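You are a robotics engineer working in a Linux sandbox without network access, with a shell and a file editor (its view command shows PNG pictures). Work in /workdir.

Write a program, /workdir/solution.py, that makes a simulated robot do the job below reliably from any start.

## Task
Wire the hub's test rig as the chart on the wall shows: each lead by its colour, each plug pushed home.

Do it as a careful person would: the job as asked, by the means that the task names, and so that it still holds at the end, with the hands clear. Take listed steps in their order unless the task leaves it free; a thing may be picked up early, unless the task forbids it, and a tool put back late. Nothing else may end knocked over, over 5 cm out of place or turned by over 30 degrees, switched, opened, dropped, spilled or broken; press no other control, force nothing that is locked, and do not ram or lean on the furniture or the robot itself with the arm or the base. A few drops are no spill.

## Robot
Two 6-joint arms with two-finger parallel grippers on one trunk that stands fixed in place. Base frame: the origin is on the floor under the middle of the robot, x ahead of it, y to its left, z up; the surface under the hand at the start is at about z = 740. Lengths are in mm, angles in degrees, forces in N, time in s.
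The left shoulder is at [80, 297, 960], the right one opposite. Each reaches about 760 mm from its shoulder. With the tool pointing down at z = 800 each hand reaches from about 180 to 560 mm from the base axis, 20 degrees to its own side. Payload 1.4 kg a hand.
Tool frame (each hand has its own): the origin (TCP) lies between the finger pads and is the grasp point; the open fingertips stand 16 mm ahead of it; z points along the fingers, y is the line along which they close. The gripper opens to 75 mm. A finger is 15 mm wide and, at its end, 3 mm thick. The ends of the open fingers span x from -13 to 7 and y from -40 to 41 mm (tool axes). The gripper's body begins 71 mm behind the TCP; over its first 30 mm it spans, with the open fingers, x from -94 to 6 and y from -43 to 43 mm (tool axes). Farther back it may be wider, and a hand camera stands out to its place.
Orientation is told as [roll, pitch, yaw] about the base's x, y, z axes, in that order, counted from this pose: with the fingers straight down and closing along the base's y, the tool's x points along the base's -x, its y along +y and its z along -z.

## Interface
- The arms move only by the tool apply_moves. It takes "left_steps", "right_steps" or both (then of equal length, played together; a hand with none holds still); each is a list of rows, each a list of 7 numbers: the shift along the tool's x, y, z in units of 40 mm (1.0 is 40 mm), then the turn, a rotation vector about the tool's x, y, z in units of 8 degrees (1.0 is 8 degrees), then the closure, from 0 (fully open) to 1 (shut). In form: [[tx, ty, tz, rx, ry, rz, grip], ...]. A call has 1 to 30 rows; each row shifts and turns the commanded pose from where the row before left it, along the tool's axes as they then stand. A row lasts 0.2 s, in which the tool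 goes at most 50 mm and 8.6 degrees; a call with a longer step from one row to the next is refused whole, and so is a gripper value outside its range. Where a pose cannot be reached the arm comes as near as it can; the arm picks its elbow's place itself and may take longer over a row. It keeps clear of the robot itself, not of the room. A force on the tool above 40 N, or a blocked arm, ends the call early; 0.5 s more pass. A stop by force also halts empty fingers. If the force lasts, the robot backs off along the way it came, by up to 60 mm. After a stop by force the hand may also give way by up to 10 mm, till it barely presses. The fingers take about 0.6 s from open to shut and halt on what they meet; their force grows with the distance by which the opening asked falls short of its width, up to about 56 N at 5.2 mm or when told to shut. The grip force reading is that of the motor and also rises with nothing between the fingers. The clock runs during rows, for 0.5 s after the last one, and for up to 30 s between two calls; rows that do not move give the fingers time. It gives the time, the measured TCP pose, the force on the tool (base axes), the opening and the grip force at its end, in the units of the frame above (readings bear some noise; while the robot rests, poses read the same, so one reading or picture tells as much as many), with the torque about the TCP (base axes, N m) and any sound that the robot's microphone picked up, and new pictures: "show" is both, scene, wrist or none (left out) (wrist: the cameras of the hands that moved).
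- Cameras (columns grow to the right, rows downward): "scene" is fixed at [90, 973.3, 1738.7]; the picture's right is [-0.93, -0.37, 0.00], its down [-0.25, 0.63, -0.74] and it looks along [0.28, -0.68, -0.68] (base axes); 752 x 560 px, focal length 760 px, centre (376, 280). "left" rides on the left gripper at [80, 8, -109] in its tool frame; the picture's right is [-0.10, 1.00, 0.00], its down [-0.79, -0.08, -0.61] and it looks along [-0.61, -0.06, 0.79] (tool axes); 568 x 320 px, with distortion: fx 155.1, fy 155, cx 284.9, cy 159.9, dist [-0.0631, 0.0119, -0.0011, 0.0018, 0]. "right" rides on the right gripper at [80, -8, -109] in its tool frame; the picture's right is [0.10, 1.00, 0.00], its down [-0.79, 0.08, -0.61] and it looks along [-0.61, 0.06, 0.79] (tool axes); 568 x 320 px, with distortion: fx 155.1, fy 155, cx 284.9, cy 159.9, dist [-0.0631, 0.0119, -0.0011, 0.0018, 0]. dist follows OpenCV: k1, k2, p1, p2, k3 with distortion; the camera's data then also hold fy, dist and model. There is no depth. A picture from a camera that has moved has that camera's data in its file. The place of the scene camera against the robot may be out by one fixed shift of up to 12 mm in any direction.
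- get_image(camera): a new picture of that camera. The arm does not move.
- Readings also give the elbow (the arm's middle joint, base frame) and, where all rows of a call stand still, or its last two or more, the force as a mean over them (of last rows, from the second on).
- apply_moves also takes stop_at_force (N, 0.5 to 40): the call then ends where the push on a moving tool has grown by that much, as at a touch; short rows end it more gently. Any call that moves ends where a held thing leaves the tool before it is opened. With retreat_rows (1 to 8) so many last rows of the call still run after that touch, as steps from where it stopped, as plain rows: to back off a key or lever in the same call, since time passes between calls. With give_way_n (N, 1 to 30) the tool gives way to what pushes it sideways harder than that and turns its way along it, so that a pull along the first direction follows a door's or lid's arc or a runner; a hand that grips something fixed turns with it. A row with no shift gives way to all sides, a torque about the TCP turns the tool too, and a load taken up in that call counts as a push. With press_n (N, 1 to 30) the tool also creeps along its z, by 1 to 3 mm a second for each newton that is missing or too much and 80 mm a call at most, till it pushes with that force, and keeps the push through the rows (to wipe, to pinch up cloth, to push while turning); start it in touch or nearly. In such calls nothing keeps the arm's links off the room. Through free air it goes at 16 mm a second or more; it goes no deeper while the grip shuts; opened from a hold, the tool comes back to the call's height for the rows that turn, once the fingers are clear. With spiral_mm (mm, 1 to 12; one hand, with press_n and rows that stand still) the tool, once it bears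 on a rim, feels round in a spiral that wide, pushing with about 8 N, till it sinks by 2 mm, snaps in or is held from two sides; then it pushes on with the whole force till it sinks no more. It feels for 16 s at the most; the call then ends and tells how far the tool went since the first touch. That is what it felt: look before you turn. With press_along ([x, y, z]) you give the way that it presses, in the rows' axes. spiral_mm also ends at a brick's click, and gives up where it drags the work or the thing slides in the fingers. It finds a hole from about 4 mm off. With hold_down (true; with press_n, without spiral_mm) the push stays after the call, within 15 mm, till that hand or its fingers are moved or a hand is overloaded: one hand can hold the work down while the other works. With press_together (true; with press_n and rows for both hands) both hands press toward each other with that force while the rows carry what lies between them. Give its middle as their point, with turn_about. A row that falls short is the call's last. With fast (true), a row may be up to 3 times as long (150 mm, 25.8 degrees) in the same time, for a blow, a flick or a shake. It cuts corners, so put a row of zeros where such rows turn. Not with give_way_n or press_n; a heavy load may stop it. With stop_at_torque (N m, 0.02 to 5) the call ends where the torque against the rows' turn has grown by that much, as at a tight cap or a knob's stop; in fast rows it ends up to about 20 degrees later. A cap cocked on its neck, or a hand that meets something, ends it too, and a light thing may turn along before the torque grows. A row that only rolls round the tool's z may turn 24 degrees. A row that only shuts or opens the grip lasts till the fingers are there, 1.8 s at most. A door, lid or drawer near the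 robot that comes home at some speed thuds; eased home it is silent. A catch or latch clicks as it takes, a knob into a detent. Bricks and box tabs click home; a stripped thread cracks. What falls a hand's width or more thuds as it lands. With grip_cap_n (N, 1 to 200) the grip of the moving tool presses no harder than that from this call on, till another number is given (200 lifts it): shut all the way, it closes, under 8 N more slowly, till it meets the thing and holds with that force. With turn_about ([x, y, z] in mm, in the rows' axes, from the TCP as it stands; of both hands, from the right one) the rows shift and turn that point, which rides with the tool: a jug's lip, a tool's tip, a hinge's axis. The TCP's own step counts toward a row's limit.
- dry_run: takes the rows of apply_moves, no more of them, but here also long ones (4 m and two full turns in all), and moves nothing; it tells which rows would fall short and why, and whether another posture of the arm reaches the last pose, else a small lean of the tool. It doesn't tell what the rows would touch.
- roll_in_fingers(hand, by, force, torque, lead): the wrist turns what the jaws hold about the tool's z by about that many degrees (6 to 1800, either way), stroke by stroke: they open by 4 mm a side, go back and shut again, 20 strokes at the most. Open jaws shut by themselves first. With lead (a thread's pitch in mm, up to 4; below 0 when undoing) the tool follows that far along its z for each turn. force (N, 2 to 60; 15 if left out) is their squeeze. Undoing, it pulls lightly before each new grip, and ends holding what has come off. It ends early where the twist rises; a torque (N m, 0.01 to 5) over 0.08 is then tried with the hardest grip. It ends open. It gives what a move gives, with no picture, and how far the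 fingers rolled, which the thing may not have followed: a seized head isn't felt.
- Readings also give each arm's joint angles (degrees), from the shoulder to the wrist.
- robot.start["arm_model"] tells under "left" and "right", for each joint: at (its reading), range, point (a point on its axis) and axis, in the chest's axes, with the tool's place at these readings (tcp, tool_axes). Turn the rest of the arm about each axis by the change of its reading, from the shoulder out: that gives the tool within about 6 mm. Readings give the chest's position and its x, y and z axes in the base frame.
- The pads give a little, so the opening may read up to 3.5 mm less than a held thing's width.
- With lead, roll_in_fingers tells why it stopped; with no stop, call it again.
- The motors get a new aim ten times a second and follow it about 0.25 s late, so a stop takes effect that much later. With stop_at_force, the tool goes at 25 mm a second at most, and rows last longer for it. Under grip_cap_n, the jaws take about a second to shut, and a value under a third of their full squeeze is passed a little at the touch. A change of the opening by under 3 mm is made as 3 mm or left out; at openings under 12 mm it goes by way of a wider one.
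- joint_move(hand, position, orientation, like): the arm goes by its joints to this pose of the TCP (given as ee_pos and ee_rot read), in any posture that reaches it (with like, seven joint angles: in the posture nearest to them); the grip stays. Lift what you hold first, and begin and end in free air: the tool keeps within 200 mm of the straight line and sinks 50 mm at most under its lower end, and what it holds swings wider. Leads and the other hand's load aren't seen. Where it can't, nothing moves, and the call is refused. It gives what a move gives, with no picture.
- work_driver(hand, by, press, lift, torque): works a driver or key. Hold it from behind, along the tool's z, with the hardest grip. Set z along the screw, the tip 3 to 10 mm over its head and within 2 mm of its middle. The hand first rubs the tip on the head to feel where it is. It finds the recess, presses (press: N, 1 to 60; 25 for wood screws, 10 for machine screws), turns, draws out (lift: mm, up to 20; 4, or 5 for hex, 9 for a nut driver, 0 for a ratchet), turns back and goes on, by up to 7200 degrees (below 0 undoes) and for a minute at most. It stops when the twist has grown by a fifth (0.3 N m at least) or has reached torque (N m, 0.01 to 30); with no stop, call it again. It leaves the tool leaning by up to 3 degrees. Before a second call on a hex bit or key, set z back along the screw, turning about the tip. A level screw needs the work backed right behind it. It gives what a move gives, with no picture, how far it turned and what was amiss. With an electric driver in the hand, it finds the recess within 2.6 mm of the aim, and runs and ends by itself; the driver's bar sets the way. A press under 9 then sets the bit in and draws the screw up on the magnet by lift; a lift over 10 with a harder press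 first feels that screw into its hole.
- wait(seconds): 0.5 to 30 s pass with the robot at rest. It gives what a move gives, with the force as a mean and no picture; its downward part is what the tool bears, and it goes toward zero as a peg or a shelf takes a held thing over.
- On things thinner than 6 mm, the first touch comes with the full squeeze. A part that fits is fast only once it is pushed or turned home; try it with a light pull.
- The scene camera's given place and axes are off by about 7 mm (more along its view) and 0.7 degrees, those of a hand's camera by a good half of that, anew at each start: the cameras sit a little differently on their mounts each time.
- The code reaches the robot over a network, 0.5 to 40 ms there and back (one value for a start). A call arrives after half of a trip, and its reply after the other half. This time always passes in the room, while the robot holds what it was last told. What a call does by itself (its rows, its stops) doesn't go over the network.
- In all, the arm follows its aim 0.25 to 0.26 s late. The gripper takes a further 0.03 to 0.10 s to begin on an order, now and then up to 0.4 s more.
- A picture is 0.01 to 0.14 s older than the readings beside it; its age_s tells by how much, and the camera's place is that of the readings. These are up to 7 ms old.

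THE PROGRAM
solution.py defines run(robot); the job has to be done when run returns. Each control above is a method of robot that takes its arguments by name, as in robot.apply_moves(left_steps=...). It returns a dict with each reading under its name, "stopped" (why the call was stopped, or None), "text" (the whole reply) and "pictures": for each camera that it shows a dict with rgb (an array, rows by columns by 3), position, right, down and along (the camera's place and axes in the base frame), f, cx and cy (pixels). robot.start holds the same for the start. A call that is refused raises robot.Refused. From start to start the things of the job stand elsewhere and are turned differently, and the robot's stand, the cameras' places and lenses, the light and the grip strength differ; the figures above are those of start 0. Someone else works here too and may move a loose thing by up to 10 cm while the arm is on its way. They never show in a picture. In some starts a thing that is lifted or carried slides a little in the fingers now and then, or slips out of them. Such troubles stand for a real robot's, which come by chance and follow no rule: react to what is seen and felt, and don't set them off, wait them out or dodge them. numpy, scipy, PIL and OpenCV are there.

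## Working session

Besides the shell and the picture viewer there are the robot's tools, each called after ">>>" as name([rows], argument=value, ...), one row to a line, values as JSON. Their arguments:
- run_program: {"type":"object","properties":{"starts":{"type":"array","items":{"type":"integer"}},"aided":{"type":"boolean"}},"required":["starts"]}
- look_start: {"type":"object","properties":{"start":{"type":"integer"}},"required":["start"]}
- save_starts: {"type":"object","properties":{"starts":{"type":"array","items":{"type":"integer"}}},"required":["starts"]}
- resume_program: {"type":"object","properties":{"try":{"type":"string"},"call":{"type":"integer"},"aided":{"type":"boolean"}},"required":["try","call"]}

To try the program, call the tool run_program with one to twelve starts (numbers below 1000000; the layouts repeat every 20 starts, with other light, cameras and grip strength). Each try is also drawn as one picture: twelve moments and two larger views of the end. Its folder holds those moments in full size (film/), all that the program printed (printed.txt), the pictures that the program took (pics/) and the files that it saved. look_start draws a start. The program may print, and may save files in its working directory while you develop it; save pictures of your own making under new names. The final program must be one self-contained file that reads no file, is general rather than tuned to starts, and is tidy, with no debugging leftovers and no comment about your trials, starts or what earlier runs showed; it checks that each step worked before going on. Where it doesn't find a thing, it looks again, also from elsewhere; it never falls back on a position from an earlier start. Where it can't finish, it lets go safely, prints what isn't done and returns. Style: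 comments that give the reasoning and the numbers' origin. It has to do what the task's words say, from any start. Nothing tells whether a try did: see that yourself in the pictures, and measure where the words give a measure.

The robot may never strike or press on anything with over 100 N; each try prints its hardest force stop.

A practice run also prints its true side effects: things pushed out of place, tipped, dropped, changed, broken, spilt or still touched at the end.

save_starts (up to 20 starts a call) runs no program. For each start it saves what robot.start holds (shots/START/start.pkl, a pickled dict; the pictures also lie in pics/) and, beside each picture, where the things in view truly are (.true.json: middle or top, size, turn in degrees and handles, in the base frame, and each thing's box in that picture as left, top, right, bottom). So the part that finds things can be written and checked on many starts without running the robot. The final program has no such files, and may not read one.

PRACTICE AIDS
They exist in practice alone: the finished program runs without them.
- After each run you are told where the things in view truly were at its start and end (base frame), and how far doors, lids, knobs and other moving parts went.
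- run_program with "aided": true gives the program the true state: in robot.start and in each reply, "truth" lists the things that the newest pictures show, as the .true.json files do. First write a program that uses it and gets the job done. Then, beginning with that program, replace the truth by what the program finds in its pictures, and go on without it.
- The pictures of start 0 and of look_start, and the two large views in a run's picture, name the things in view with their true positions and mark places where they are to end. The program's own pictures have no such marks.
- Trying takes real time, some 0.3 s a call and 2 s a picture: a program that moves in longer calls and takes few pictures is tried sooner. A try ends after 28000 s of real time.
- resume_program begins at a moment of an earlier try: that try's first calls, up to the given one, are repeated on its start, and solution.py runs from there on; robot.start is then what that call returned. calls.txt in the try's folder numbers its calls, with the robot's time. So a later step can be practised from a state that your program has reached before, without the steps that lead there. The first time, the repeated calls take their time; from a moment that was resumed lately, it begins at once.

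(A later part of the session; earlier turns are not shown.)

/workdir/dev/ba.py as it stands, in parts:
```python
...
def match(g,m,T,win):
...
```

>>> run_program(starts=[100,101,102,103,104,105,106,107,108,109,110,111], aided=true)

```text
start 100: the program ran to its end; ended at 258 s after 190 calls; force stops 0; side effects: none; picture: runs/036_start100/film.png
truly, at the start (base frame, mm): black test lead middle [289.0, 411.0, 743.0]; black round plug middle [388.0, 429.0, 745.0], turned -90.0 degrees; black round plug middle [377.0, 388.0, 745.0], turned -89.0 degrees; orange test lead middle [282.0, 359.0, 744.0]; orange network plug middle [377.0, 343.0, 746.0], turned -110.0 degrees; orange network plug middle [363.0, 305.0, 746.0], turned -113.0 degrees; grey test lead middle [278.0, 231.0, 742.0]; grey wide plug middle [388.0, 227.0, 744.0], turned -103.0 degrees; grey narrow plug middle [378.0, 188.0, 743.0], turned -103.0 degrees; white test lead middle [353.0, 138.0, 742.0]; white round plug middle [448.0, 129.0, 745.0], turned -107.0 degrees; white round plug middle [437.0, 91.0, 745.0], turned -107.0 degrees; green test lead middle [252.0, 79.0, 742.0]; green wide plug middle [362.0, 73.0, 744.0], turned -103.0 degrees; green narrow plug middle [352.0, 35.0, 743.0], turned -103.0 degrees; red test lead middle [314.0, -99.0, 743.0]
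truly, at the end (base frame, mm): black test lead middle [289.0, 411.0, 743.0]; black round plug middle [388.0, 429.0, 745.0], turned -90.0 degrees; black round plug middle [377.0, 388.0, 745.0], turned -89.0 degrees; orange test lead middle [282.0, 359.0, 744.0]; orange network plug middle [377.0, 343.0, 746.0], turned -110.0 degrees; orange network plug middle [364.0, 305.0, 746.0], turned -113.0 degrees; grey test lead middle [365.0, 212.0, 766.0]; grey wide plug middle [477.0, 305.0, 788.0], turned -90.0 degrees; grey narrow plug middle [409.0, 77.0, 747.0], turned 81.0 degrees; white test lead middle [281.0, 117.0, 742.0]; white round plug middle [366.0, 126.0, 745.0], turned -104.0 degrees; white round plug middle [382.0, 103.0, 745.0], turned -91.0 degrees; green test lead middle [248.0, 67.0, 742.0]; green wide plug middle [359.0, 66.0, 744.0], turned -99.0 degrees; green narrow plug middle [352.0, 35.0, 743.0], turned -103.0 degrees; red test lead middle [314.0, -99.0, 743.0]

start 101: the program ran to its end; ended at 248 s after 179 calls; force stops 0; side effects: none; picture: runs/036_start101/film.png
truly, at the start (base frame, mm): black test lead middle [274.0, 283.0, 742.0]; black round plug middle [370.0, 273.0, 745.0], turned -108.0 degrees; black round plug middle [358.0, 235.0, 745.0], turned -108.0 degrees; orange test lead middle [297.0, 204.0, 742.0]; orange network plug middle [384.0, 162.0, 746.0], turned -128.0 degrees; orange network plug middle [360.0, 130.0, 746.0], turned -128.0 degrees; grey test lead middle [384.0, 30.0, 742.0]; grey wide plug middle [473.0, 94.0, 744.0], turned -65.0 degrees; grey narrow plug middle [491.0, 58.0, 743.0], turned -66.0 degrees; white test lead middle [360.0, -29.0, 744.0]; white round plug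 middle [455.0, -26.0, 745.0], turned -97.0 degrees; white round plug middle [451.0, -61.0, 745.0], turned -103.0 degrees; green test lead middle [318.0, -121.0, 742.0]; green wide plug middle [427.0, -100.0, 744.0], turned -84.0 degrees; green narrow plug middle [425.0, -139.0, 743.0], turned -89.0 degrees; red test lead middle [334.0, -180.0, 742.0]
truly, at the end (base frame, mm): orange test lead middle [297.0, 204.0, 742.0]; orange network plug middle [384.0, 162.0, 746.0], turned -128.0 degrees; orange network plug middle [360.0, 130.0, 746.0], turned -128.0 degrees; grey test lead middle [405.0, 25.0, 758.0]; grey wide plug middle [463.0, 147.0, 747.0], turned -77.0 degrees; grey narrow plug middle [526.0, -45.0, 788.0], turned -90.0 degrees; white test lead middle [340.0, -51.0, 742.0]; white round plug middle [424.0, -32.0, 745.0], turned -97.0 degrees; white round plug middle [441.0, -59.0, 745.0], turned -87.0 degrees; green test lead middle [318.0, -121.0, 742.0]; green wide plug middle [427.0, -100.0, 744.0], turned -84.0 degrees; green narrow plug middle [425.0, -139.0, 743.0], turned -89.0 degrees; red test lead middle [334.0, -180.0, 742.0]; red wide plug middle [444.0, -185.0, 744.0], turned -96.0 degrees; red narrow plug middle [435.0, -221.0, 743.0], turned -104.0 degrees; purple test lead middle [349.0, -262.0, 742.0]

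start 102: the program ran to its end; ended at 334 s after 233 calls; force stops 0; side effects: none; picture: runs/036_start102/film.png
truly, at the start (base frame, mm): black test lead middle [264.0, 164.0, 742.0]; black round plug middle [342.0, 221.0, 745.0], turned -66.0 degrees; black round plug middle [358.0, 185.0, 745.0], turned -66.0 degrees; orange test lead middle [363.0, 92.0, 742.0]; orange network plug middle [446.0, 144.0, 746.0], turned -70.0 degrees; orange network plug middle [460.0, 106.0, 746.0], turned -70.0 degrees; grey test lead middle [306.0, 20.0, 743.0]; grey wide plug middle [414.0, 41.0, 744.0], turned -89.0 degrees; grey narrow plug middle [413.0, 1.0, 744.0], turned -90.0 degrees; white test lead middle [384.0, 5.0, 742.0]; white round plug middle [480.0, 7.0, 745.0], turned -101.0 degrees; white round plug middle [473.0, -32.0, 745.0], turned -101.0 degrees; green test lead middle [359.0, -171.0, 742.0]; green wide plug middle [462.0, -125.0, 744.0], turned -75.0 degrees; green narrow plug middle [466.0, -166.0, 743.0], turned -74.0 degrees; red test lead middle [306.0, -232.0, 742.0]
truly, at the end (base frame, mm): black test lead middle [264.0, 164.0, 742.0]; black round plug middle [342.0, 221.0, 745.0], turned -66.0 degrees; black round plug middle [358.0, 185.0, 745.0], turned -66.0 degrees; orange test lead middle [361.0, 93.0, 742.0]; orange network plug middle [446.0, 144.0, 746.0], turned -70.0 degrees; orange network plug middle [454.0, 115.0, 746.0], turned -65.0 degrees; grey test lead middle [374.0, 79.0, 747.0]; grey wide plug middle [464.0, 71.0, 749.0], turned 128.0 degrees; grey narrow plug middle [458.0, 20.0, 744.0], turned 46.0 degrees; white test lead middle [486.0, -99.0, 744.0]; white round plug middle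 [393.0, -70.0, 745.0], turned 53.0 degrees; white round plug middle [450.0, 2.0, 745.0], turned 32.0 degrees; green test lead middle [359.0, -172.0, 742.0]; green wide plug middle [462.0, -126.0, 744.0], turned -74.0 degrees; green narrow plug middle [465.0, -167.0, 743.0], turned -74.0 degrees; red test lead middle [306.0, -232.0, 742.0]

start 103: the program ran to its end; ended at 294 s after 232 calls; force stops 0; side effects: none; picture: runs/036_start103/film.png
truly, at the start (base frame, mm): black test lead middle [372.0, 305.0, 742.0]; black round plug middle [464.0, 335.0, 745.0], turned -84.0 degrees; black round plug middle [468.0, 295.0, 745.0], turned -84.0 degrees; orange test lead middle [331.0, 177.0, 743.0]; orange network plug middle [423.0, 209.0, 746.0], turned -83.0 degrees; orange network plug middle [429.0, 170.0, 746.0], turned -83.0 degrees; grey test lead middle [303.0, 139.0, 743.0]; grey wide plug middle [405.0, 117.0, 744.0], turned -118.0 degrees; grey narrow plug middle [402.0, 85.0, 743.0], turned -108.0 degrees; white test lead middle [354.0, 6.0, 742.0]; white round plug middle [445.0, 36.0, 745.0], turned -84.0 degrees; white round plug middle [449.0, -4.0, 745.0], turned -84.0 degrees; green test lead middle [319.0, -51.0, 742.0]; green wide plug middle [427.0, -38.0, 744.0], turned -94.0 degrees; green narrow plug middle [427.0, -79.0, 743.0], turned -97.0 degrees; red test lead middle [314.0, -107.0, 742.0]
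truly, at the end (base frame, mm): black test lead middle [372.0, 305.0, 742.0]; black round plug middle [464.0, 335.0, 745.0], turned -84.0 degrees; black round plug middle [468.0, 295.0, 745.0], turned -84.0 degrees; orange test lead middle [331.0, 177.0, 743.0]; orange network plug middle [423.0, 209.0, 746.0], turned -83.0 degrees; orange network plug middle [429.0, 170.0, 746.0], turned -83.0 degrees; grey test lead middle [303.0, 139.0, 743.0]; grey wide plug middle [405.0, 117.0, 744.0], turned -118.0 degrees; grey narrow plug middle [402.0, 85.0, 743.0], turned -108.0 degrees; white test lead middle [354.0, 6.0, 742.0]; white round plug middle [445.0, 36.0, 745.0], turned -84.0 degrees; white round plug middle [449.0, -4.0, 745.0], turned -84.0 degrees; green test lead middle [307.0, -43.0, 742.0]; green wide plug middle [425.0, -37.0, 744.0], turned -94.0 degrees; green narrow plug middle [404.0, -68.0, 743.0], turned -89.0 degrees; red test lead middle [388.0, -212.0, 762.0]

start 104: the program ran to its end; ended at 237 s after 177 calls; force stops 0; side effects: none; picture: runs/036_start104/film.png
truly, at the start (base frame, mm): black test lead middle [325.0, 337.0, 742.0]; black round plug middle [418.0, 360.0, 745.0], turned -88.0 degrees; black round plug middle [419.0, 320.0, 745.0], turned -88.0 degrees; orange test lead middle [273.0, 168.0, 744.0]; orange network plug middle [354.0, 223.0, 746.0], turned -65.0 degrees; orange network plug middle [369.0, 186.0, 746.0], turned -68.0 degrees; grey test lead middle [318.0, 139.0, 742.0]; grey wide plug middle [428.0, 136.0, 744.0], turned -102.0 degrees; grey narrow plug middle [418.0, 97.0, 743.0], turned -101.0 degrees; white test lead middle [336.0, 40.0, 742.0]; white round plug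 middle [432.0, 50.0, 745.0], turned -96.0 degrees; white round plug middle [427.0, 11.0, 745.0], turned -96.0 degrees; green test lead middle [332.0, -56.0, 742.0]; green wide plug middle [440.0, -31.0, 744.0], turned -88.0 degrees; green narrow plug middle [440.0, -71.0, 743.0], turned -88.0 degrees; red test lead middle [386.0, -162.0, 742.0]
truly, at the end (base frame, mm): black test lead middle [325.0, 337.0, 742.0]; black round plug middle [419.0, 320.0, 745.0], turned -88.0 degrees; grey test lead middle [405.0, 78.0, 758.0]; grey wide plug middle [464.0, 199.0, 747.0], turned -79.0 degrees; grey narrow plug middle [526.0, 5.0, 788.0], turned -90.0 degrees; white test lead middle [317.0, 7.0, 742.0]; white round plug middle [398.0, 39.0, 745.0], turned -88.0 degrees; white round plug middle [419.0, 10.0, 745.0], turned -81.0 degrees; green test lead middle [332.0, -56.0, 742.0]; green wide plug middle [440.0, -31.0, 744.0], turned -88.0 degrees; green narrow plug middle [440.0, -71.0, 743.0], turned -88.0 degrees; red test lead middle [386.0, -162.0, 742.0]; red wide plug middle [496.0, -147.0, 744.0], turned -93.0 degrees; red narrow plug middle [492.0, -187.0, 743.0], turned -93.0 degrees; purple test lead middle [285.0, -231.0, 743.0]; purple wide plug middle [396.0, -238.0, 744.0], turned -104.0 degrees

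start 105: the program ran to its end; ended at 270 s after 212 calls; force stops 0; side effects: none; picture: runs/036_start105/film.png
truly, at the start (base frame, mm): black test lead middle [258.0, 302.0, 742.0]; black round plug middle [341.0, 351.0, 745.0], turned -72.0 degrees; black round plug middle [353.0, 313.0, 745.0], turned -72.0 degrees; orange test lead middle [388.0, 300.0, 754.0]; orange network plug middle [474.0, 270.0, 746.0], turned -125.0 degrees; orange network plug middle [451.0, 237.0, 746.0], turned -125.0 degrees; grey test lead middle [372.0, 209.0, 742.0]; grey wide plug middle [479.0, 186.0, 744.0], turned -113.0 degrees; grey narrow plug middle [463.0, 150.0, 743.0], turned -113.0 degrees; white test lead middle [335.0, 80.0, 742.0]; white round plug middle [429.0, 99.0, 745.0], turned -91.0 degrees; white round plug middle [429.0, 59.0, 745.0], turned -91.0 degrees; green test lead middle [342.0, -59.0, 743.0]; green wide plug middle [439.0, -2.0, 744.0], turned -68.0 degrees; green narrow plug middle [449.0, -44.0, 744.0], turned -68.0 degrees; red test lead middle [386.0, -98.0, 742.0]
truly, at the end (base frame, mm): black test lead middle [258.0, 302.0, 742.0]; orange test lead middle [388.0, 300.0, 754.0]; orange network plug middle [474.0, 270.0, 746.0], turned -125.0 degrees; orange network plug middle [451.0, 237.0, 746.0], turned -125.0 degrees; grey test lead middle [372.0, 209.0, 742.0]; grey wide plug middle [479.0, 186.0, 744.0], turned -113.0 degrees; grey narrow plug middle [463.0, 150.0, 743.0], turned -113.0 degrees; white test lead middle [335.0, 80.0, 742.0]; white round plug middle [429.0, 99.0, 745.0], turned -91.0 degrees; white round plug middle [429.0, 59.0, 745.0], turned -91.0 degrees; green test lead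 middle [368.0, 0.0, 743.0]; green wide plug middle [461.0, 13.0, 744.0], turned -96.0 degrees; green narrow plug middle [476.0, 42.0, 744.0], turned -65.0 degrees; red test lead middle [405.0, -51.0, 759.0]; red wide plug middle [527.0, 25.0, 788.0], turned -90.0 degrees; red narrow plug middle [463.0, -178.0, 746.0], turned -105.0 degrees

start 106: the program ran to its end; ended at 296 s after 217 calls; force stops 0; side effects: none; picture: runs/036_start106/film.png
truly, at the start (base frame, mm): black test lead middle [354.0, 292.0, 742.0]; black round plug middle [449.0, 305.0, 745.0], turned -95.0 degrees; black round plug middle [446.0, 265.0, 745.0], turned -95.0 degrees; orange test lead middle [329.0, 177.0, 742.0]; orange network plug middle [427.0, 183.0, 746.0], turned -99.0 degrees; orange network plug middle [421.0, 143.0, 746.0], turned -99.0 degrees; grey test lead middle [308.0, 78.0, 743.0]; grey wide plug middle [419.0, 97.0, 744.0], turned -93.0 degrees; grey narrow plug middle [412.0, 66.0, 744.0], turned -83.0 degrees; white test lead middle [390.0, 62.0, 742.0]; white round plug middle [488.0, 69.0, 745.0], turned -100.0 degrees; white round plug middle [479.0, 30.0, 745.0], turned -96.0 degrees; green test lead middle [327.0, -155.0, 742.0]; green wide plug middle [415.0, -87.0, 744.0], turned -62.0 degrees; green narrow plug middle [431.0, -123.0, 743.0], turned -66.0 degrees; red test lead middle [386.0, -206.0, 742.0]
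truly, at the end (base frame, mm): black test lead middle [354.0, 292.0, 742.0]; black round plug middle [449.0, 305.0, 745.0], turned -95.0 degrees; black round plug middle [446.0, 265.0, 745.0], turned -95.0 degrees; orange test lead middle [318.0, 181.0, 742.0]; orange network plug middle [415.0, 195.0, 746.0], turned -95.0 degrees; orange network plug middle [412.0, 146.0, 746.0], turned -97.0 degrees; grey test lead middle [407.0, 38.0, 761.0]; grey wide plug middle [465.0, 161.0, 750.0], turned -78.0 degrees; grey narrow plug middle [526.0, -45.0, 788.0], turned -90.0 degrees; white test lead middle [401.0, 29.0, 747.0]; white round plug middle [457.0, -46.0, 746.0], turned 40.0 degrees; white round plug middle [443.0, -51.0, 745.0], turned 14.0 degrees; green test lead middle [327.0, -155.0, 742.0]; green wide plug middle [415.0, -87.0, 744.0], turned -62.0 degrees; green narrow plug middle [431.0, -123.0, 743.0], turned -66.0 degrees; red test lead middle [386.0, -206.0, 742.0]

start 107: the program ran to its end; ended at 259 s after 200 calls; force stops 0; side effects: none; picture: runs/036_start107/film.png
truly, at the start (base frame, mm): black test lead middle [291.0, 172.0, 743.0]; black round plug middle [364.0, 233.0, 745.0], turned -62.0 degrees; black round plug middle [384.0, 199.0, 745.0], turned -62.0 degrees; orange test lead middle [287.0, 135.0, 743.0]; orange network plug middle [388.0, 132.0, 746.0], turned -98.0 degrees; orange network plug middle [370.0, 95.0, 746.0], turned -101.0 degrees; grey test lead middle [318.0, 0.0, 745.0]; grey wide plug middle [417.0, 43.0, 744.0], turned -81.0 degrees; grey narrow plug middle [429.0, 5.0, 744.0], turned -80.0 degrees; white test lead middle [327.0, -18.0, 743.0]; white round plug middle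 [417.0, -45.0, 745.0], turned -119.0 degrees; white round plug middle [403.0, -79.0, 745.0], turned -116.0 degrees; green test lead middle [315.0, -133.0, 742.0]; green wide plug middle [425.0, -125.0, 744.0], turned -97.0 degrees; green narrow plug middle [419.0, -165.0, 743.0], turned -97.0 degrees; red test lead middle [390.0, -209.0, 742.0]
truly, at the end (base frame, mm): black test lead middle [291.0, 172.0, 743.0]; black round plug middle [364.0, 233.0, 745.0], turned -62.0 degrees; black round plug middle [384.0, 199.0, 745.0], turned -62.0 degrees; orange test lead middle [287.0, 135.0, 743.0]; orange network plug middle [388.0, 132.0, 746.0], turned -98.0 degrees; orange network plug middle [370.0, 95.0, 746.0], turned -101.0 degrees; grey test lead middle [318.0, 0.0, 745.0]; grey wide plug middle [417.0, 43.0, 744.0], turned -81.0 degrees; grey narrow plug middle [429.0, 5.0, 744.0], turned -80.0 degrees; white test lead middle [327.0, -18.0, 743.0]; white round plug middle [417.0, -45.0, 745.0], turned -119.0 degrees; white round plug middle [403.0, -79.0, 745.0], turned -116.0 degrees; green test lead middle [315.0, -133.0, 742.0]; green wide plug middle [425.0, -125.0, 744.0], turned -97.0 degrees; green narrow plug middle [419.0, -165.0, 743.0], turned -97.0 degrees; red test lead middle [412.0, -219.0, 760.0]

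start 108: the program ran to its end; ended at 280 s after 221 calls; force stops 0; side effects: none; picture: runs/036_start108/film.png
truly, at the start (base frame, mm): black test lead middle [357.0, 243.0, 742.0]; black round plug middle [452.0, 262.0, 745.0], turned -90.0 degrees; black round plug middle [449.0, 222.0, 745.0], turned -90.0 degrees; orange test lead middle [258.0, 224.0, 744.0]; orange network plug middle [354.0, 212.0, 748.0], turned -110.0 degrees; orange network plug middle [345.0, 184.0, 746.0], turned -101.0 degrees; grey test lead middle [337.0, 134.0, 742.0]; grey wide plug middle [447.0, 144.0, 744.0], turned -96.0 degrees; grey narrow plug middle [441.0, 104.0, 743.0], turned -96.0 degrees; white test lead middle [347.0, 21.0, 742.0]; white round plug middle [443.0, 28.0, 745.0], turned -98.0 degrees; white round plug middle [438.0, -11.0, 745.0], turned -98.0 degrees; green test lead middle [290.0, -67.0, 742.0]; green wide plug middle [400.0, -57.0, 744.0], turned -95.0 degrees; green narrow plug middle [395.0, -97.0, 743.0], turned -95.0 degrees; red test lead middle [252.0, -211.0, 745.0]
truly, at the end (base frame, mm): black test lead middle [357.0, 243.0, 742.0]; black round plug middle [452.0, 262.0, 745.0], turned -90.0 degrees; black round plug middle [449.0, 222.0, 745.0], turned -90.0 degrees; orange test lead middle [257.0, 224.0, 744.0]; orange network plug middle [354.0, 212.0, 748.0], turned -110.0 degrees; orange network plug middle [344.0, 187.0, 746.0], turned -99.0 degrees; grey test lead middle [349.0, 38.0, 759.0]; grey wide plug middle [413.0, 122.0, 748.0], turned -99.0 degrees; grey narrow plug middle [476.0, 5.0, 788.0], turned -90.0 degrees; white test lead middle [310.0, -10.0, 742.0]; white round plug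 middle [386.0, 31.0, 745.0], turned -84.0 degrees; white round plug middle [415.0, -9.0, 745.0], turned -83.0 degrees; green test lead middle [289.0, -72.0, 742.0]; green wide plug middle [399.0, -57.0, 744.0], turned -94.0 degrees; green narrow plug middle [395.0, -97.0, 743.0], turned -95.0 degrees; red test lead middle [252.0, -211.0, 745.0]

start 109: the program ran to its end; ended at 282 s after 216 calls; force stops 0; side effects: none; picture: runs/036_start109/film.png
truly, at the start (base frame, mm): black test lead middle [360.0, 204.0, 742.0]; black round plug middle [423.0, 276.0, 745.0], turned -54.0 degrees; black round plug middle [447.0, 243.0, 745.0], turned -54.0 degrees; orange test lead middle [318.0, 98.0, 743.0]; orange network plug middle [399.0, 153.0, 746.0], turned -69.0 degrees; orange network plug middle [414.0, 117.0, 746.0], turned -67.0 degrees; grey test lead middle [344.0, 70.0, 743.0]; grey wide plug middle [455.0, 79.0, 744.0], turned -91.0 degrees; grey narrow plug middle [447.0, 40.0, 743.0], turned -94.0 degrees; white test lead middle [330.0, -46.0, 744.0]; white round plug middle [419.0, -8.0, 745.0], turned -75.0 degrees; white round plug middle [425.0, -50.0, 746.0], turned -87.0 degrees; green test lead middle [381.0, -77.0, 742.0]; green wide plug middle [491.0, -95.0, 744.0], turned -110.0 degrees; green narrow plug middle [475.0, -132.0, 743.0], turned -110.0 degrees; red test lead middle [347.0, -205.0, 742.0]
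truly, at the end (base frame, mm): black test lead middle [360.0, 204.0, 742.0]; black round plug middle [423.0, 276.0, 745.0], turned -54.0 degrees; black round plug middle [447.0, 243.0, 745.0], turned -54.0 degrees; orange test lead middle [318.0, 98.0, 743.0]; orange network plug middle [399.0, 153.0, 746.0], turned -69.0 degrees; orange network plug middle [414.0, 117.0, 746.0], turned -67.0 degrees; grey test lead middle [344.0, 70.0, 743.0]; grey wide plug middle [455.0, 79.0, 744.0], turned -91.0 degrees; grey narrow plug middle [447.0, 40.0, 743.0], turned -94.0 degrees; white test lead middle [328.0, -18.0, 742.0]; white round plug middle [419.0, -7.0, 745.0], turned -94.0 degrees; white round plug middle [423.0, -37.0, 745.0], turned -95.0 degrees; green test lead middle [368.0, -13.0, 743.0]; green wide plug middle [480.0, -12.0, 744.0], turned -101.0 degrees; green narrow plug middle [464.0, -67.0, 743.0], turned -109.0 degrees; red test lead middle [420.0, -184.0, 763.0]

start 110: the program ran to its end; ended at 253 s after 207 calls; force stops 1, the hardest at 40 N; side effects: none; picture: runs/036_start110/film.png
truly, at the start (base frame, mm): black test lead middle [228.0, 408.0, 742.0]; black round plug middle [316.0, 368.0, 745.0], turned -127.0 degrees; black round plug middle [292.0, 336.0, 745.0], turned -127.0 degrees; orange test lead middle [233.0, 243.0, 742.0]; orange network plug middle [324.0, 277.0, 746.0], turned -81.0 degrees; orange network plug middle [330.0, 238.0, 746.0], turned -81.0 degrees; grey test lead middle [266.0, 177.0, 742.0]; grey wide plug middle [375.0, 195.0, 744.0], turned -91.0 degrees; grey narrow plug middle [373.0, 155.0, 743.0], turned -91.0 degrees; white test lead middle [258.0, 85.0, 742.0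]; white round plug middle [354.0, 91.0, 745.0], turned -99.0 degrees; white round plug middle [348.0, 51.0, 745.0], turned -99.0 degrees; green test lead middle [249.0, -18.0, 743.0]; green wide plug middle [358.0, -1.0, 744.0], turned -83.0 degrees; green narrow plug middle [356.0, -33.0, 743.0], turned -91.0 degrees; red test lead middle [272.0, -73.0, 742.0]
truly, at the end (base frame, mm): black test lead middle [228.0, 408.0, 742.0]; black round plug middle [316.0, 368.0, 745.0], turned -127.0 degrees; black round plug middle [292.0, 336.0, 745.0], turned -127.0 degrees; orange test lead middle [233.0, 243.0, 742.0]; orange network plug middle [324.0, 277.0, 746.0], turned -81.0 degrees; orange network plug middle [330.0, 238.0, 746.0], turned -81.0 degrees; grey test lead middle [351.0, 112.0, 760.0]; grey wide plug middle [411.0, 215.0, 749.0], turned -93.0 degrees; grey narrow plug middle [476.0, 55.0, 788.0], turned -90.0 degrees; white test lead middle [261.0, 82.0, 742.0]; white round plug middle [358.0, 78.0, 745.0], turned -100.0 degrees; white round plug middle [348.0, 51.0, 745.0], turned -99.0 degrees; green test lead middle [249.0, -18.0, 743.0]; green wide plug middle [358.0, -1.0, 744.0], turned -83.0 degrees; green narrow plug middle [356.0, -33.0, 743.0], turned -91.0 degrees; red test lead middle [272.0, -73.0, 742.0]

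start 111: the program ran to its end; ended at 318 s after 269 calls; force stops 0; side effects: none; picture: runs/036_start111/film.png
truly, at the start (base frame, mm): black test lead middle [293.0, 185.0, 744.0]; black round plug middle [360.0, 253.0, 745.0], turned 141.0 degrees; black round plug middle [367.0, 235.0, 746.0], turned 117.0 degrees; orange test lead middle [271.0, 156.0, 743.0]; orange network plug middle [357.0, 184.0, 746.0], turned -89.0 degrees; orange network plug middle [373.0, 156.0, 746.0], turned -84.0 degrees; grey test lead middle [297.0, 80.0, 742.0]; grey wide plug middle [404.0, 106.0, 744.0], turned -87.0 degrees; grey narrow plug middle [405.0, 66.0, 743.0], turned -87.0 degrees; white test lead middle [322.0, 9.0, 742.0]; white round plug middle [418.0, 9.0, 745.0], turned -102.0 degrees; white round plug middle [409.0, -30.0, 745.0], turned -102.0 degrees; green test lead middle [250.0, -135.0, 743.0]; green wide plug middle [344.0, -77.0, 744.0], turned -69.0 degrees; green narrow plug middle [357.0, -114.0, 743.0], turned -69.0 degrees; red test lead middle [261.0, -150.0, 744.0]
truly, at the end (base frame, mm): black test lead middle [293.0, 185.0, 744.0]; black round plug middle [360.0, 253.0, 745.0], turned 141.0 degrees; black round plug middle [367.0, 235.0, 746.0], turned 117.0 degrees; orange test lead middle [269.0, 155.0, 744.0]; orange network plug middle [357.0, 184.0, 746.0], turned -89.0 degrees; orange network plug middle [368.0, 156.0, 746.0], turned -78.0 degrees; grey test lead middle [331.0, 4.0, 758.0]; grey wide plug middle [353.0, 127.0, 745.0], turned -67.0 degrees; grey narrow plug middle [476.0, -45.0, 788.0], turned -90.0 degrees; white test lead middle [320.0, -35.0, 742.0]; white round plug middle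 [414.0, -49.0, 745.0], turned -114.0 degrees; white round plug middle [407.0, -66.0, 745.0], turned -97.0 degrees; green test lead middle [250.0, -135.0, 743.0]; green wide plug middle [343.0, -78.0, 744.0], turned -71.0 degrees; green narrow plug middle [357.0, -114.0, 743.0], turned -69.0 degrees; red test lead middle [261.0, -150.0, 744.0]
```

```bash
cd /workdir/dev; python - <<'E'
import re
for s in range(100,112):
    line=''
    for l in open(f'/workdir/runs/036_start{s}/out.txt'):
        w=l.split()
        if w[1]=='layout': line+=f'L{w[2]} '
        if w[1]=='DONE': line=line[:4]+' '.join(w[2:4])+':'
        if w[1]=='SIGHT' and ':' in line:
            t=re.findall(r'\((\w+) \((\S+) (\S+) (\S+)\) (\S+) (\d+)\)',l); t=[x for x in t if float(x[3])<775]
            line+=' |'+(f'z{float(t[0][3])-740:.0f}' if t else '')
        if w[1]=='shut' and ':' in line: line+=f' g{w[3][:-1]}' if w[2]=='True' else ' HIGH'
        if w[1]=='WRING': line+=f' W{w[2]}'
        if w[1]=='ASIDE' and ':' in line: line+='>' + ('' if w[-1]=='True' else '?')
        if w[1] in('halt','SOUND') and 'snap' not in l or 'Trace' in l: line+=' <'+l.strip()[-40:]+'>'
    print(s,line)
E
```

```text
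100 L18 computer USB: |z3 g11.2 W5> |z7 g12.8 |z7 g12.8 |z7 g1.2> |z7 g5.6 W5> |z6 g11.2 W5> |z7
101 L11 hub HOST: |z4 g14.8 W3> |z7 g15.5 W4> |z7 g15.5 W4> |z7 g14.8 W3> |z7
102 L16 hub HOST: |z4 g14.7 W4> |z6 g14.8 W4> |z7 |z5 g1.2> <145 SOUND apply_moves 'pop'> |z7 g8.6>? |z6 g14.8 W4> |z9 g11.3 |z9 g2.1> |z9
103 L6 tester C: | g15.0 W5> | g15.0 W5> | g16.7 | g16.7 | g1.7> | g16.7 | g7.8 | g1.7> |
104 L19 hub HOST: |z4 g14.8 W4> |z7 g15.5 W4> |z7 g15.5 W4> |z7 g14.8 W4> |z7
105 L5 hub 1: |z3 g11.2 W3> |z6 g11.9 W5> |z6 g11.2 W4> |z6 g11.2 W3> |z6
106 L8 hub HOST: |z4 g14.7 W3> |z7 g15.0 W4> |z7 g14.7 W4> |z9 g0.0 |z7 g14.7 W3> |z10
107 L7 hub 1: | g11.2 W4> | g12.7 | g12.7 | g2.2> | g12.4 | g12.7 | g1.6> | g11.2 W4> |
108 L8 hub HOST: |z4 g14.6 W3> |z8 g16.0 |z8 g16.0 |z8 HIGH |z8 g3.6> |z8 g15.4 W4> |z8 g16.2 |z8 g16.2 |z8 g3.9> |z8
109 L1 hub 1: | g11.2 W4> | g12.4 | g11.2 W4> | g5.8 W4> | g5.8 W4> |
110 L10 hub HOST: |z4 g14.7 W4> |z8 g16.3 |z8 g3.9> |z8 < commanded pose is now the measured one)> g16.6 |z8 g3.7> |z8 g15.2 W4> |z9
111 L12 hub HOST: |z4 g14.8 W5> |z7 g0.0 |z7 g1.5> |z5 g0.0> |z5 g0.8> |z5
```

```bash
cd /workdir/dev; python - <<'E'
import re,glob
W={'wide':15.6,'narrow':12.2}
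rows=[]
for f in sorted(glob.glob('/workdir/runs/0[23][0-9]_start*/out.txt')):
    free=None;g=None;sock=None
    for l in open(f):
        w=l.split()
        if len(w)<2: continue
        if w[1]=='SIGHT': sock=re.match(r'\d+ SIGHT (.*?) \(',l)[1]
        if w[1]=='free': free=[float(x) for x in w[-3:]]
        if w[1]=='GRASP': g=l
        if w[1]=='shut' and w[2]=='True' and g and '(-13.20' in g and free:
            gap=float(w[3])
            wide=sock in('hub 1','hub 2','hub 3','hub 4','computer USB'); nar=sock.startswith('tester') or sock=='hub HOST'; net='LAN' in sock
            if (wide or nar) and (12.2<gap<13.7 or 15.6<=gap<19) or net and gap>13.7:
                print(f.split('/')[3],w[0],sock,'gap',gap,'raised/roll/pitch',free,'cost',g.split(')')[1].strip())
E
```

```text
021_start11 83 computer LAN gap 13.8 raised/roll/pitch [-0.74, 8.43, 0.79] cost 0.12
021_start8 84 computer LAN gap 13.9 raised/roll/pitch [-0.65, 7.09, -0.26] cost 0.22
022_start30 190 hub 4 gap 16.7 raised/roll/pitch [-0.7, 2.56, -0.36] cost 0.08
022_start31 402 tester A gap 12.4 raised/roll/pitch [6.6, 18.28, 2.69] cost 0.19 askew
030_start48 468 network LAN gap 18.3 raised/roll/pitch [0.51, 12.95, 1.81] cost 0.30
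030_start77 493 tester D gap 12.6 raised/roll/pitch [1.21, -14.75, 1.81] cost 0.30 askew
030_start77 642 tester D gap 12.6 raised/roll/pitch [3.83, -10.63, 8.02] cost 0.71 askew
031_start40 352 network LAN gap 17.8 raised/roll/pitch [-1.26, 4.73, -0.46] cost 0.03
031_start71 212 hub 2 gap 15.6 raised/roll/pitch [0.91, -11.82, 0.44] cost 0.16
031_start97 471 hub 3 gap 16.2 raised/roll/pitch [3.08, 11.41, -0.32] cost 1.08 askew
036_start100 107 hub HOST gap 12.8 raised/roll/pitch [1.33, 17.76, -3.18] cost 0.08 askew
036_start100 119 hub HOST gap 12.8 raised/roll/pitch [0.85, 17.39, -4.29] cost 1.26 askew
036_start103 140 hub 1 gap 16.7 raised/roll/pitch [1.7, -19.2, 0.22] cost 0.22 askew
036_start103 154 hub 1 gap 16.7 raised/roll/pitch [1.84, -20.81, 0.13] cost 1.38 askew
036_start103 181 hub 1 gap 16.7 raised/roll/pitch [1.6, -18.52, 4.09] cost 0.18 askew
036_start107 89 tester C gap 12.7 raised/roll/pitch [1.9, 26.36, -1.23] cost 0.00 askew
036_start107 101 tester C gap 12.7 raised/roll/pitch [1.46, 25.79, -0.37] cost 1.20 askew
036_start107 128 tester C gap 12.4 raised/roll/pitch [1.59, 22.85, -1.37] cost 0.13 askew
036_start107 140 tester C gap 12.7 raised/roll/pitch [1.71, 20.98, -1.06] cost 1.29 askew
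036_start108 102 computer USB gap 16.0 raised/roll/pitch [1.66, -18.55, -2.24] cost 0.02 askew
036_start108 118 computer USB gap 16.0 raised/roll/pitch [1.32, -19.78, -2.33] cost 1.23 askew
036_start108 174 computer USB gap 16.2 raised/roll/pitch [3.06, -12.62, 1.32] cost 0.03 askew
036_start108 186 computer USB gap 16.2 raised/roll/pitch [0.32, -10.89, -1.34] cost 1.29
036_start109 139 tester C gap 12.4 raised/roll/pitch [1.64, 25.51, -2.03] cost 0.00 askew
036_start110 121 computer USB gap 16.3 raised/roll/pitch [1.7, -19.69, -4.53] cost 0.38 askew
036_start110 153 computer USB gap 16.6 raised/roll/pitch [2.15, -23.42, -3.62] cost 0.39 askew
```

```bash
cd /workdir; ls; ls dev src old; wc -l src/*; cat dev/build.sh
```

```text
dev
old
pics
runs
shots
solution.py
src
start0
dev:
__pycache__
a.png
b.png
ba.pkl
ba.py
build.sh
chart.pkl
chart.py
chart2.py
chart3.py
chart4.py
chart5.py
chartM.pkl
cordg.py
core.py
data.py
dbg.py
disc.py
dist.py
drv.py
entry.pkl
entry.py
exp.py
far.py
fitf.py
fitp.py
fitw.py
free.py
full.py
geo.py
gm.py
halts.py
inh.py
insp.py
lastrun.sh
lever.py
lever2.py
lever3.py
maps.pkl
maps.py
meas.py
mock.py
mock2.py
mont.py
mos.py
multi.py
pitch.py
plugs.py
pulls.py
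pushes.py
reach.py
reach2.py
reach3.py
rec.py
res_base.py
res_tail.py
res_twist.py
sc.py
sc0.png
sc12.png
sc16.png
sc4.png
sc8.png
seg.py
show.py
sid.py
sid2.py
smoke.py
stand.py
story.py
sv_tail.py
t.py
t1.py
t2.py
tex.png
tex2.pkl
tries.py
tw.py
when.py
wp.py

old:
src018
src019
src020
src021
src022
src028
src030
src031
src031b

src:
05_debug.py
10_geometry.py
20_rig.py
30_arm.py
40_plugs.py
45_bench.py
50_hand.py
60_job.py
     2 src/05_debug.py
   122 src/10_geometry.py
   240 src/20_rig.py
   326 src/30_arm.py
   191 src/40_plugs.py
   220 src/45_bench.py
   369 src/50_hand.py
   784 src/60_job.py
  2254 total
#!/bin/bash
cd /workdir; cat src/[0-9]*.py > dev/core.py; cp dev/core.py solution.py
```

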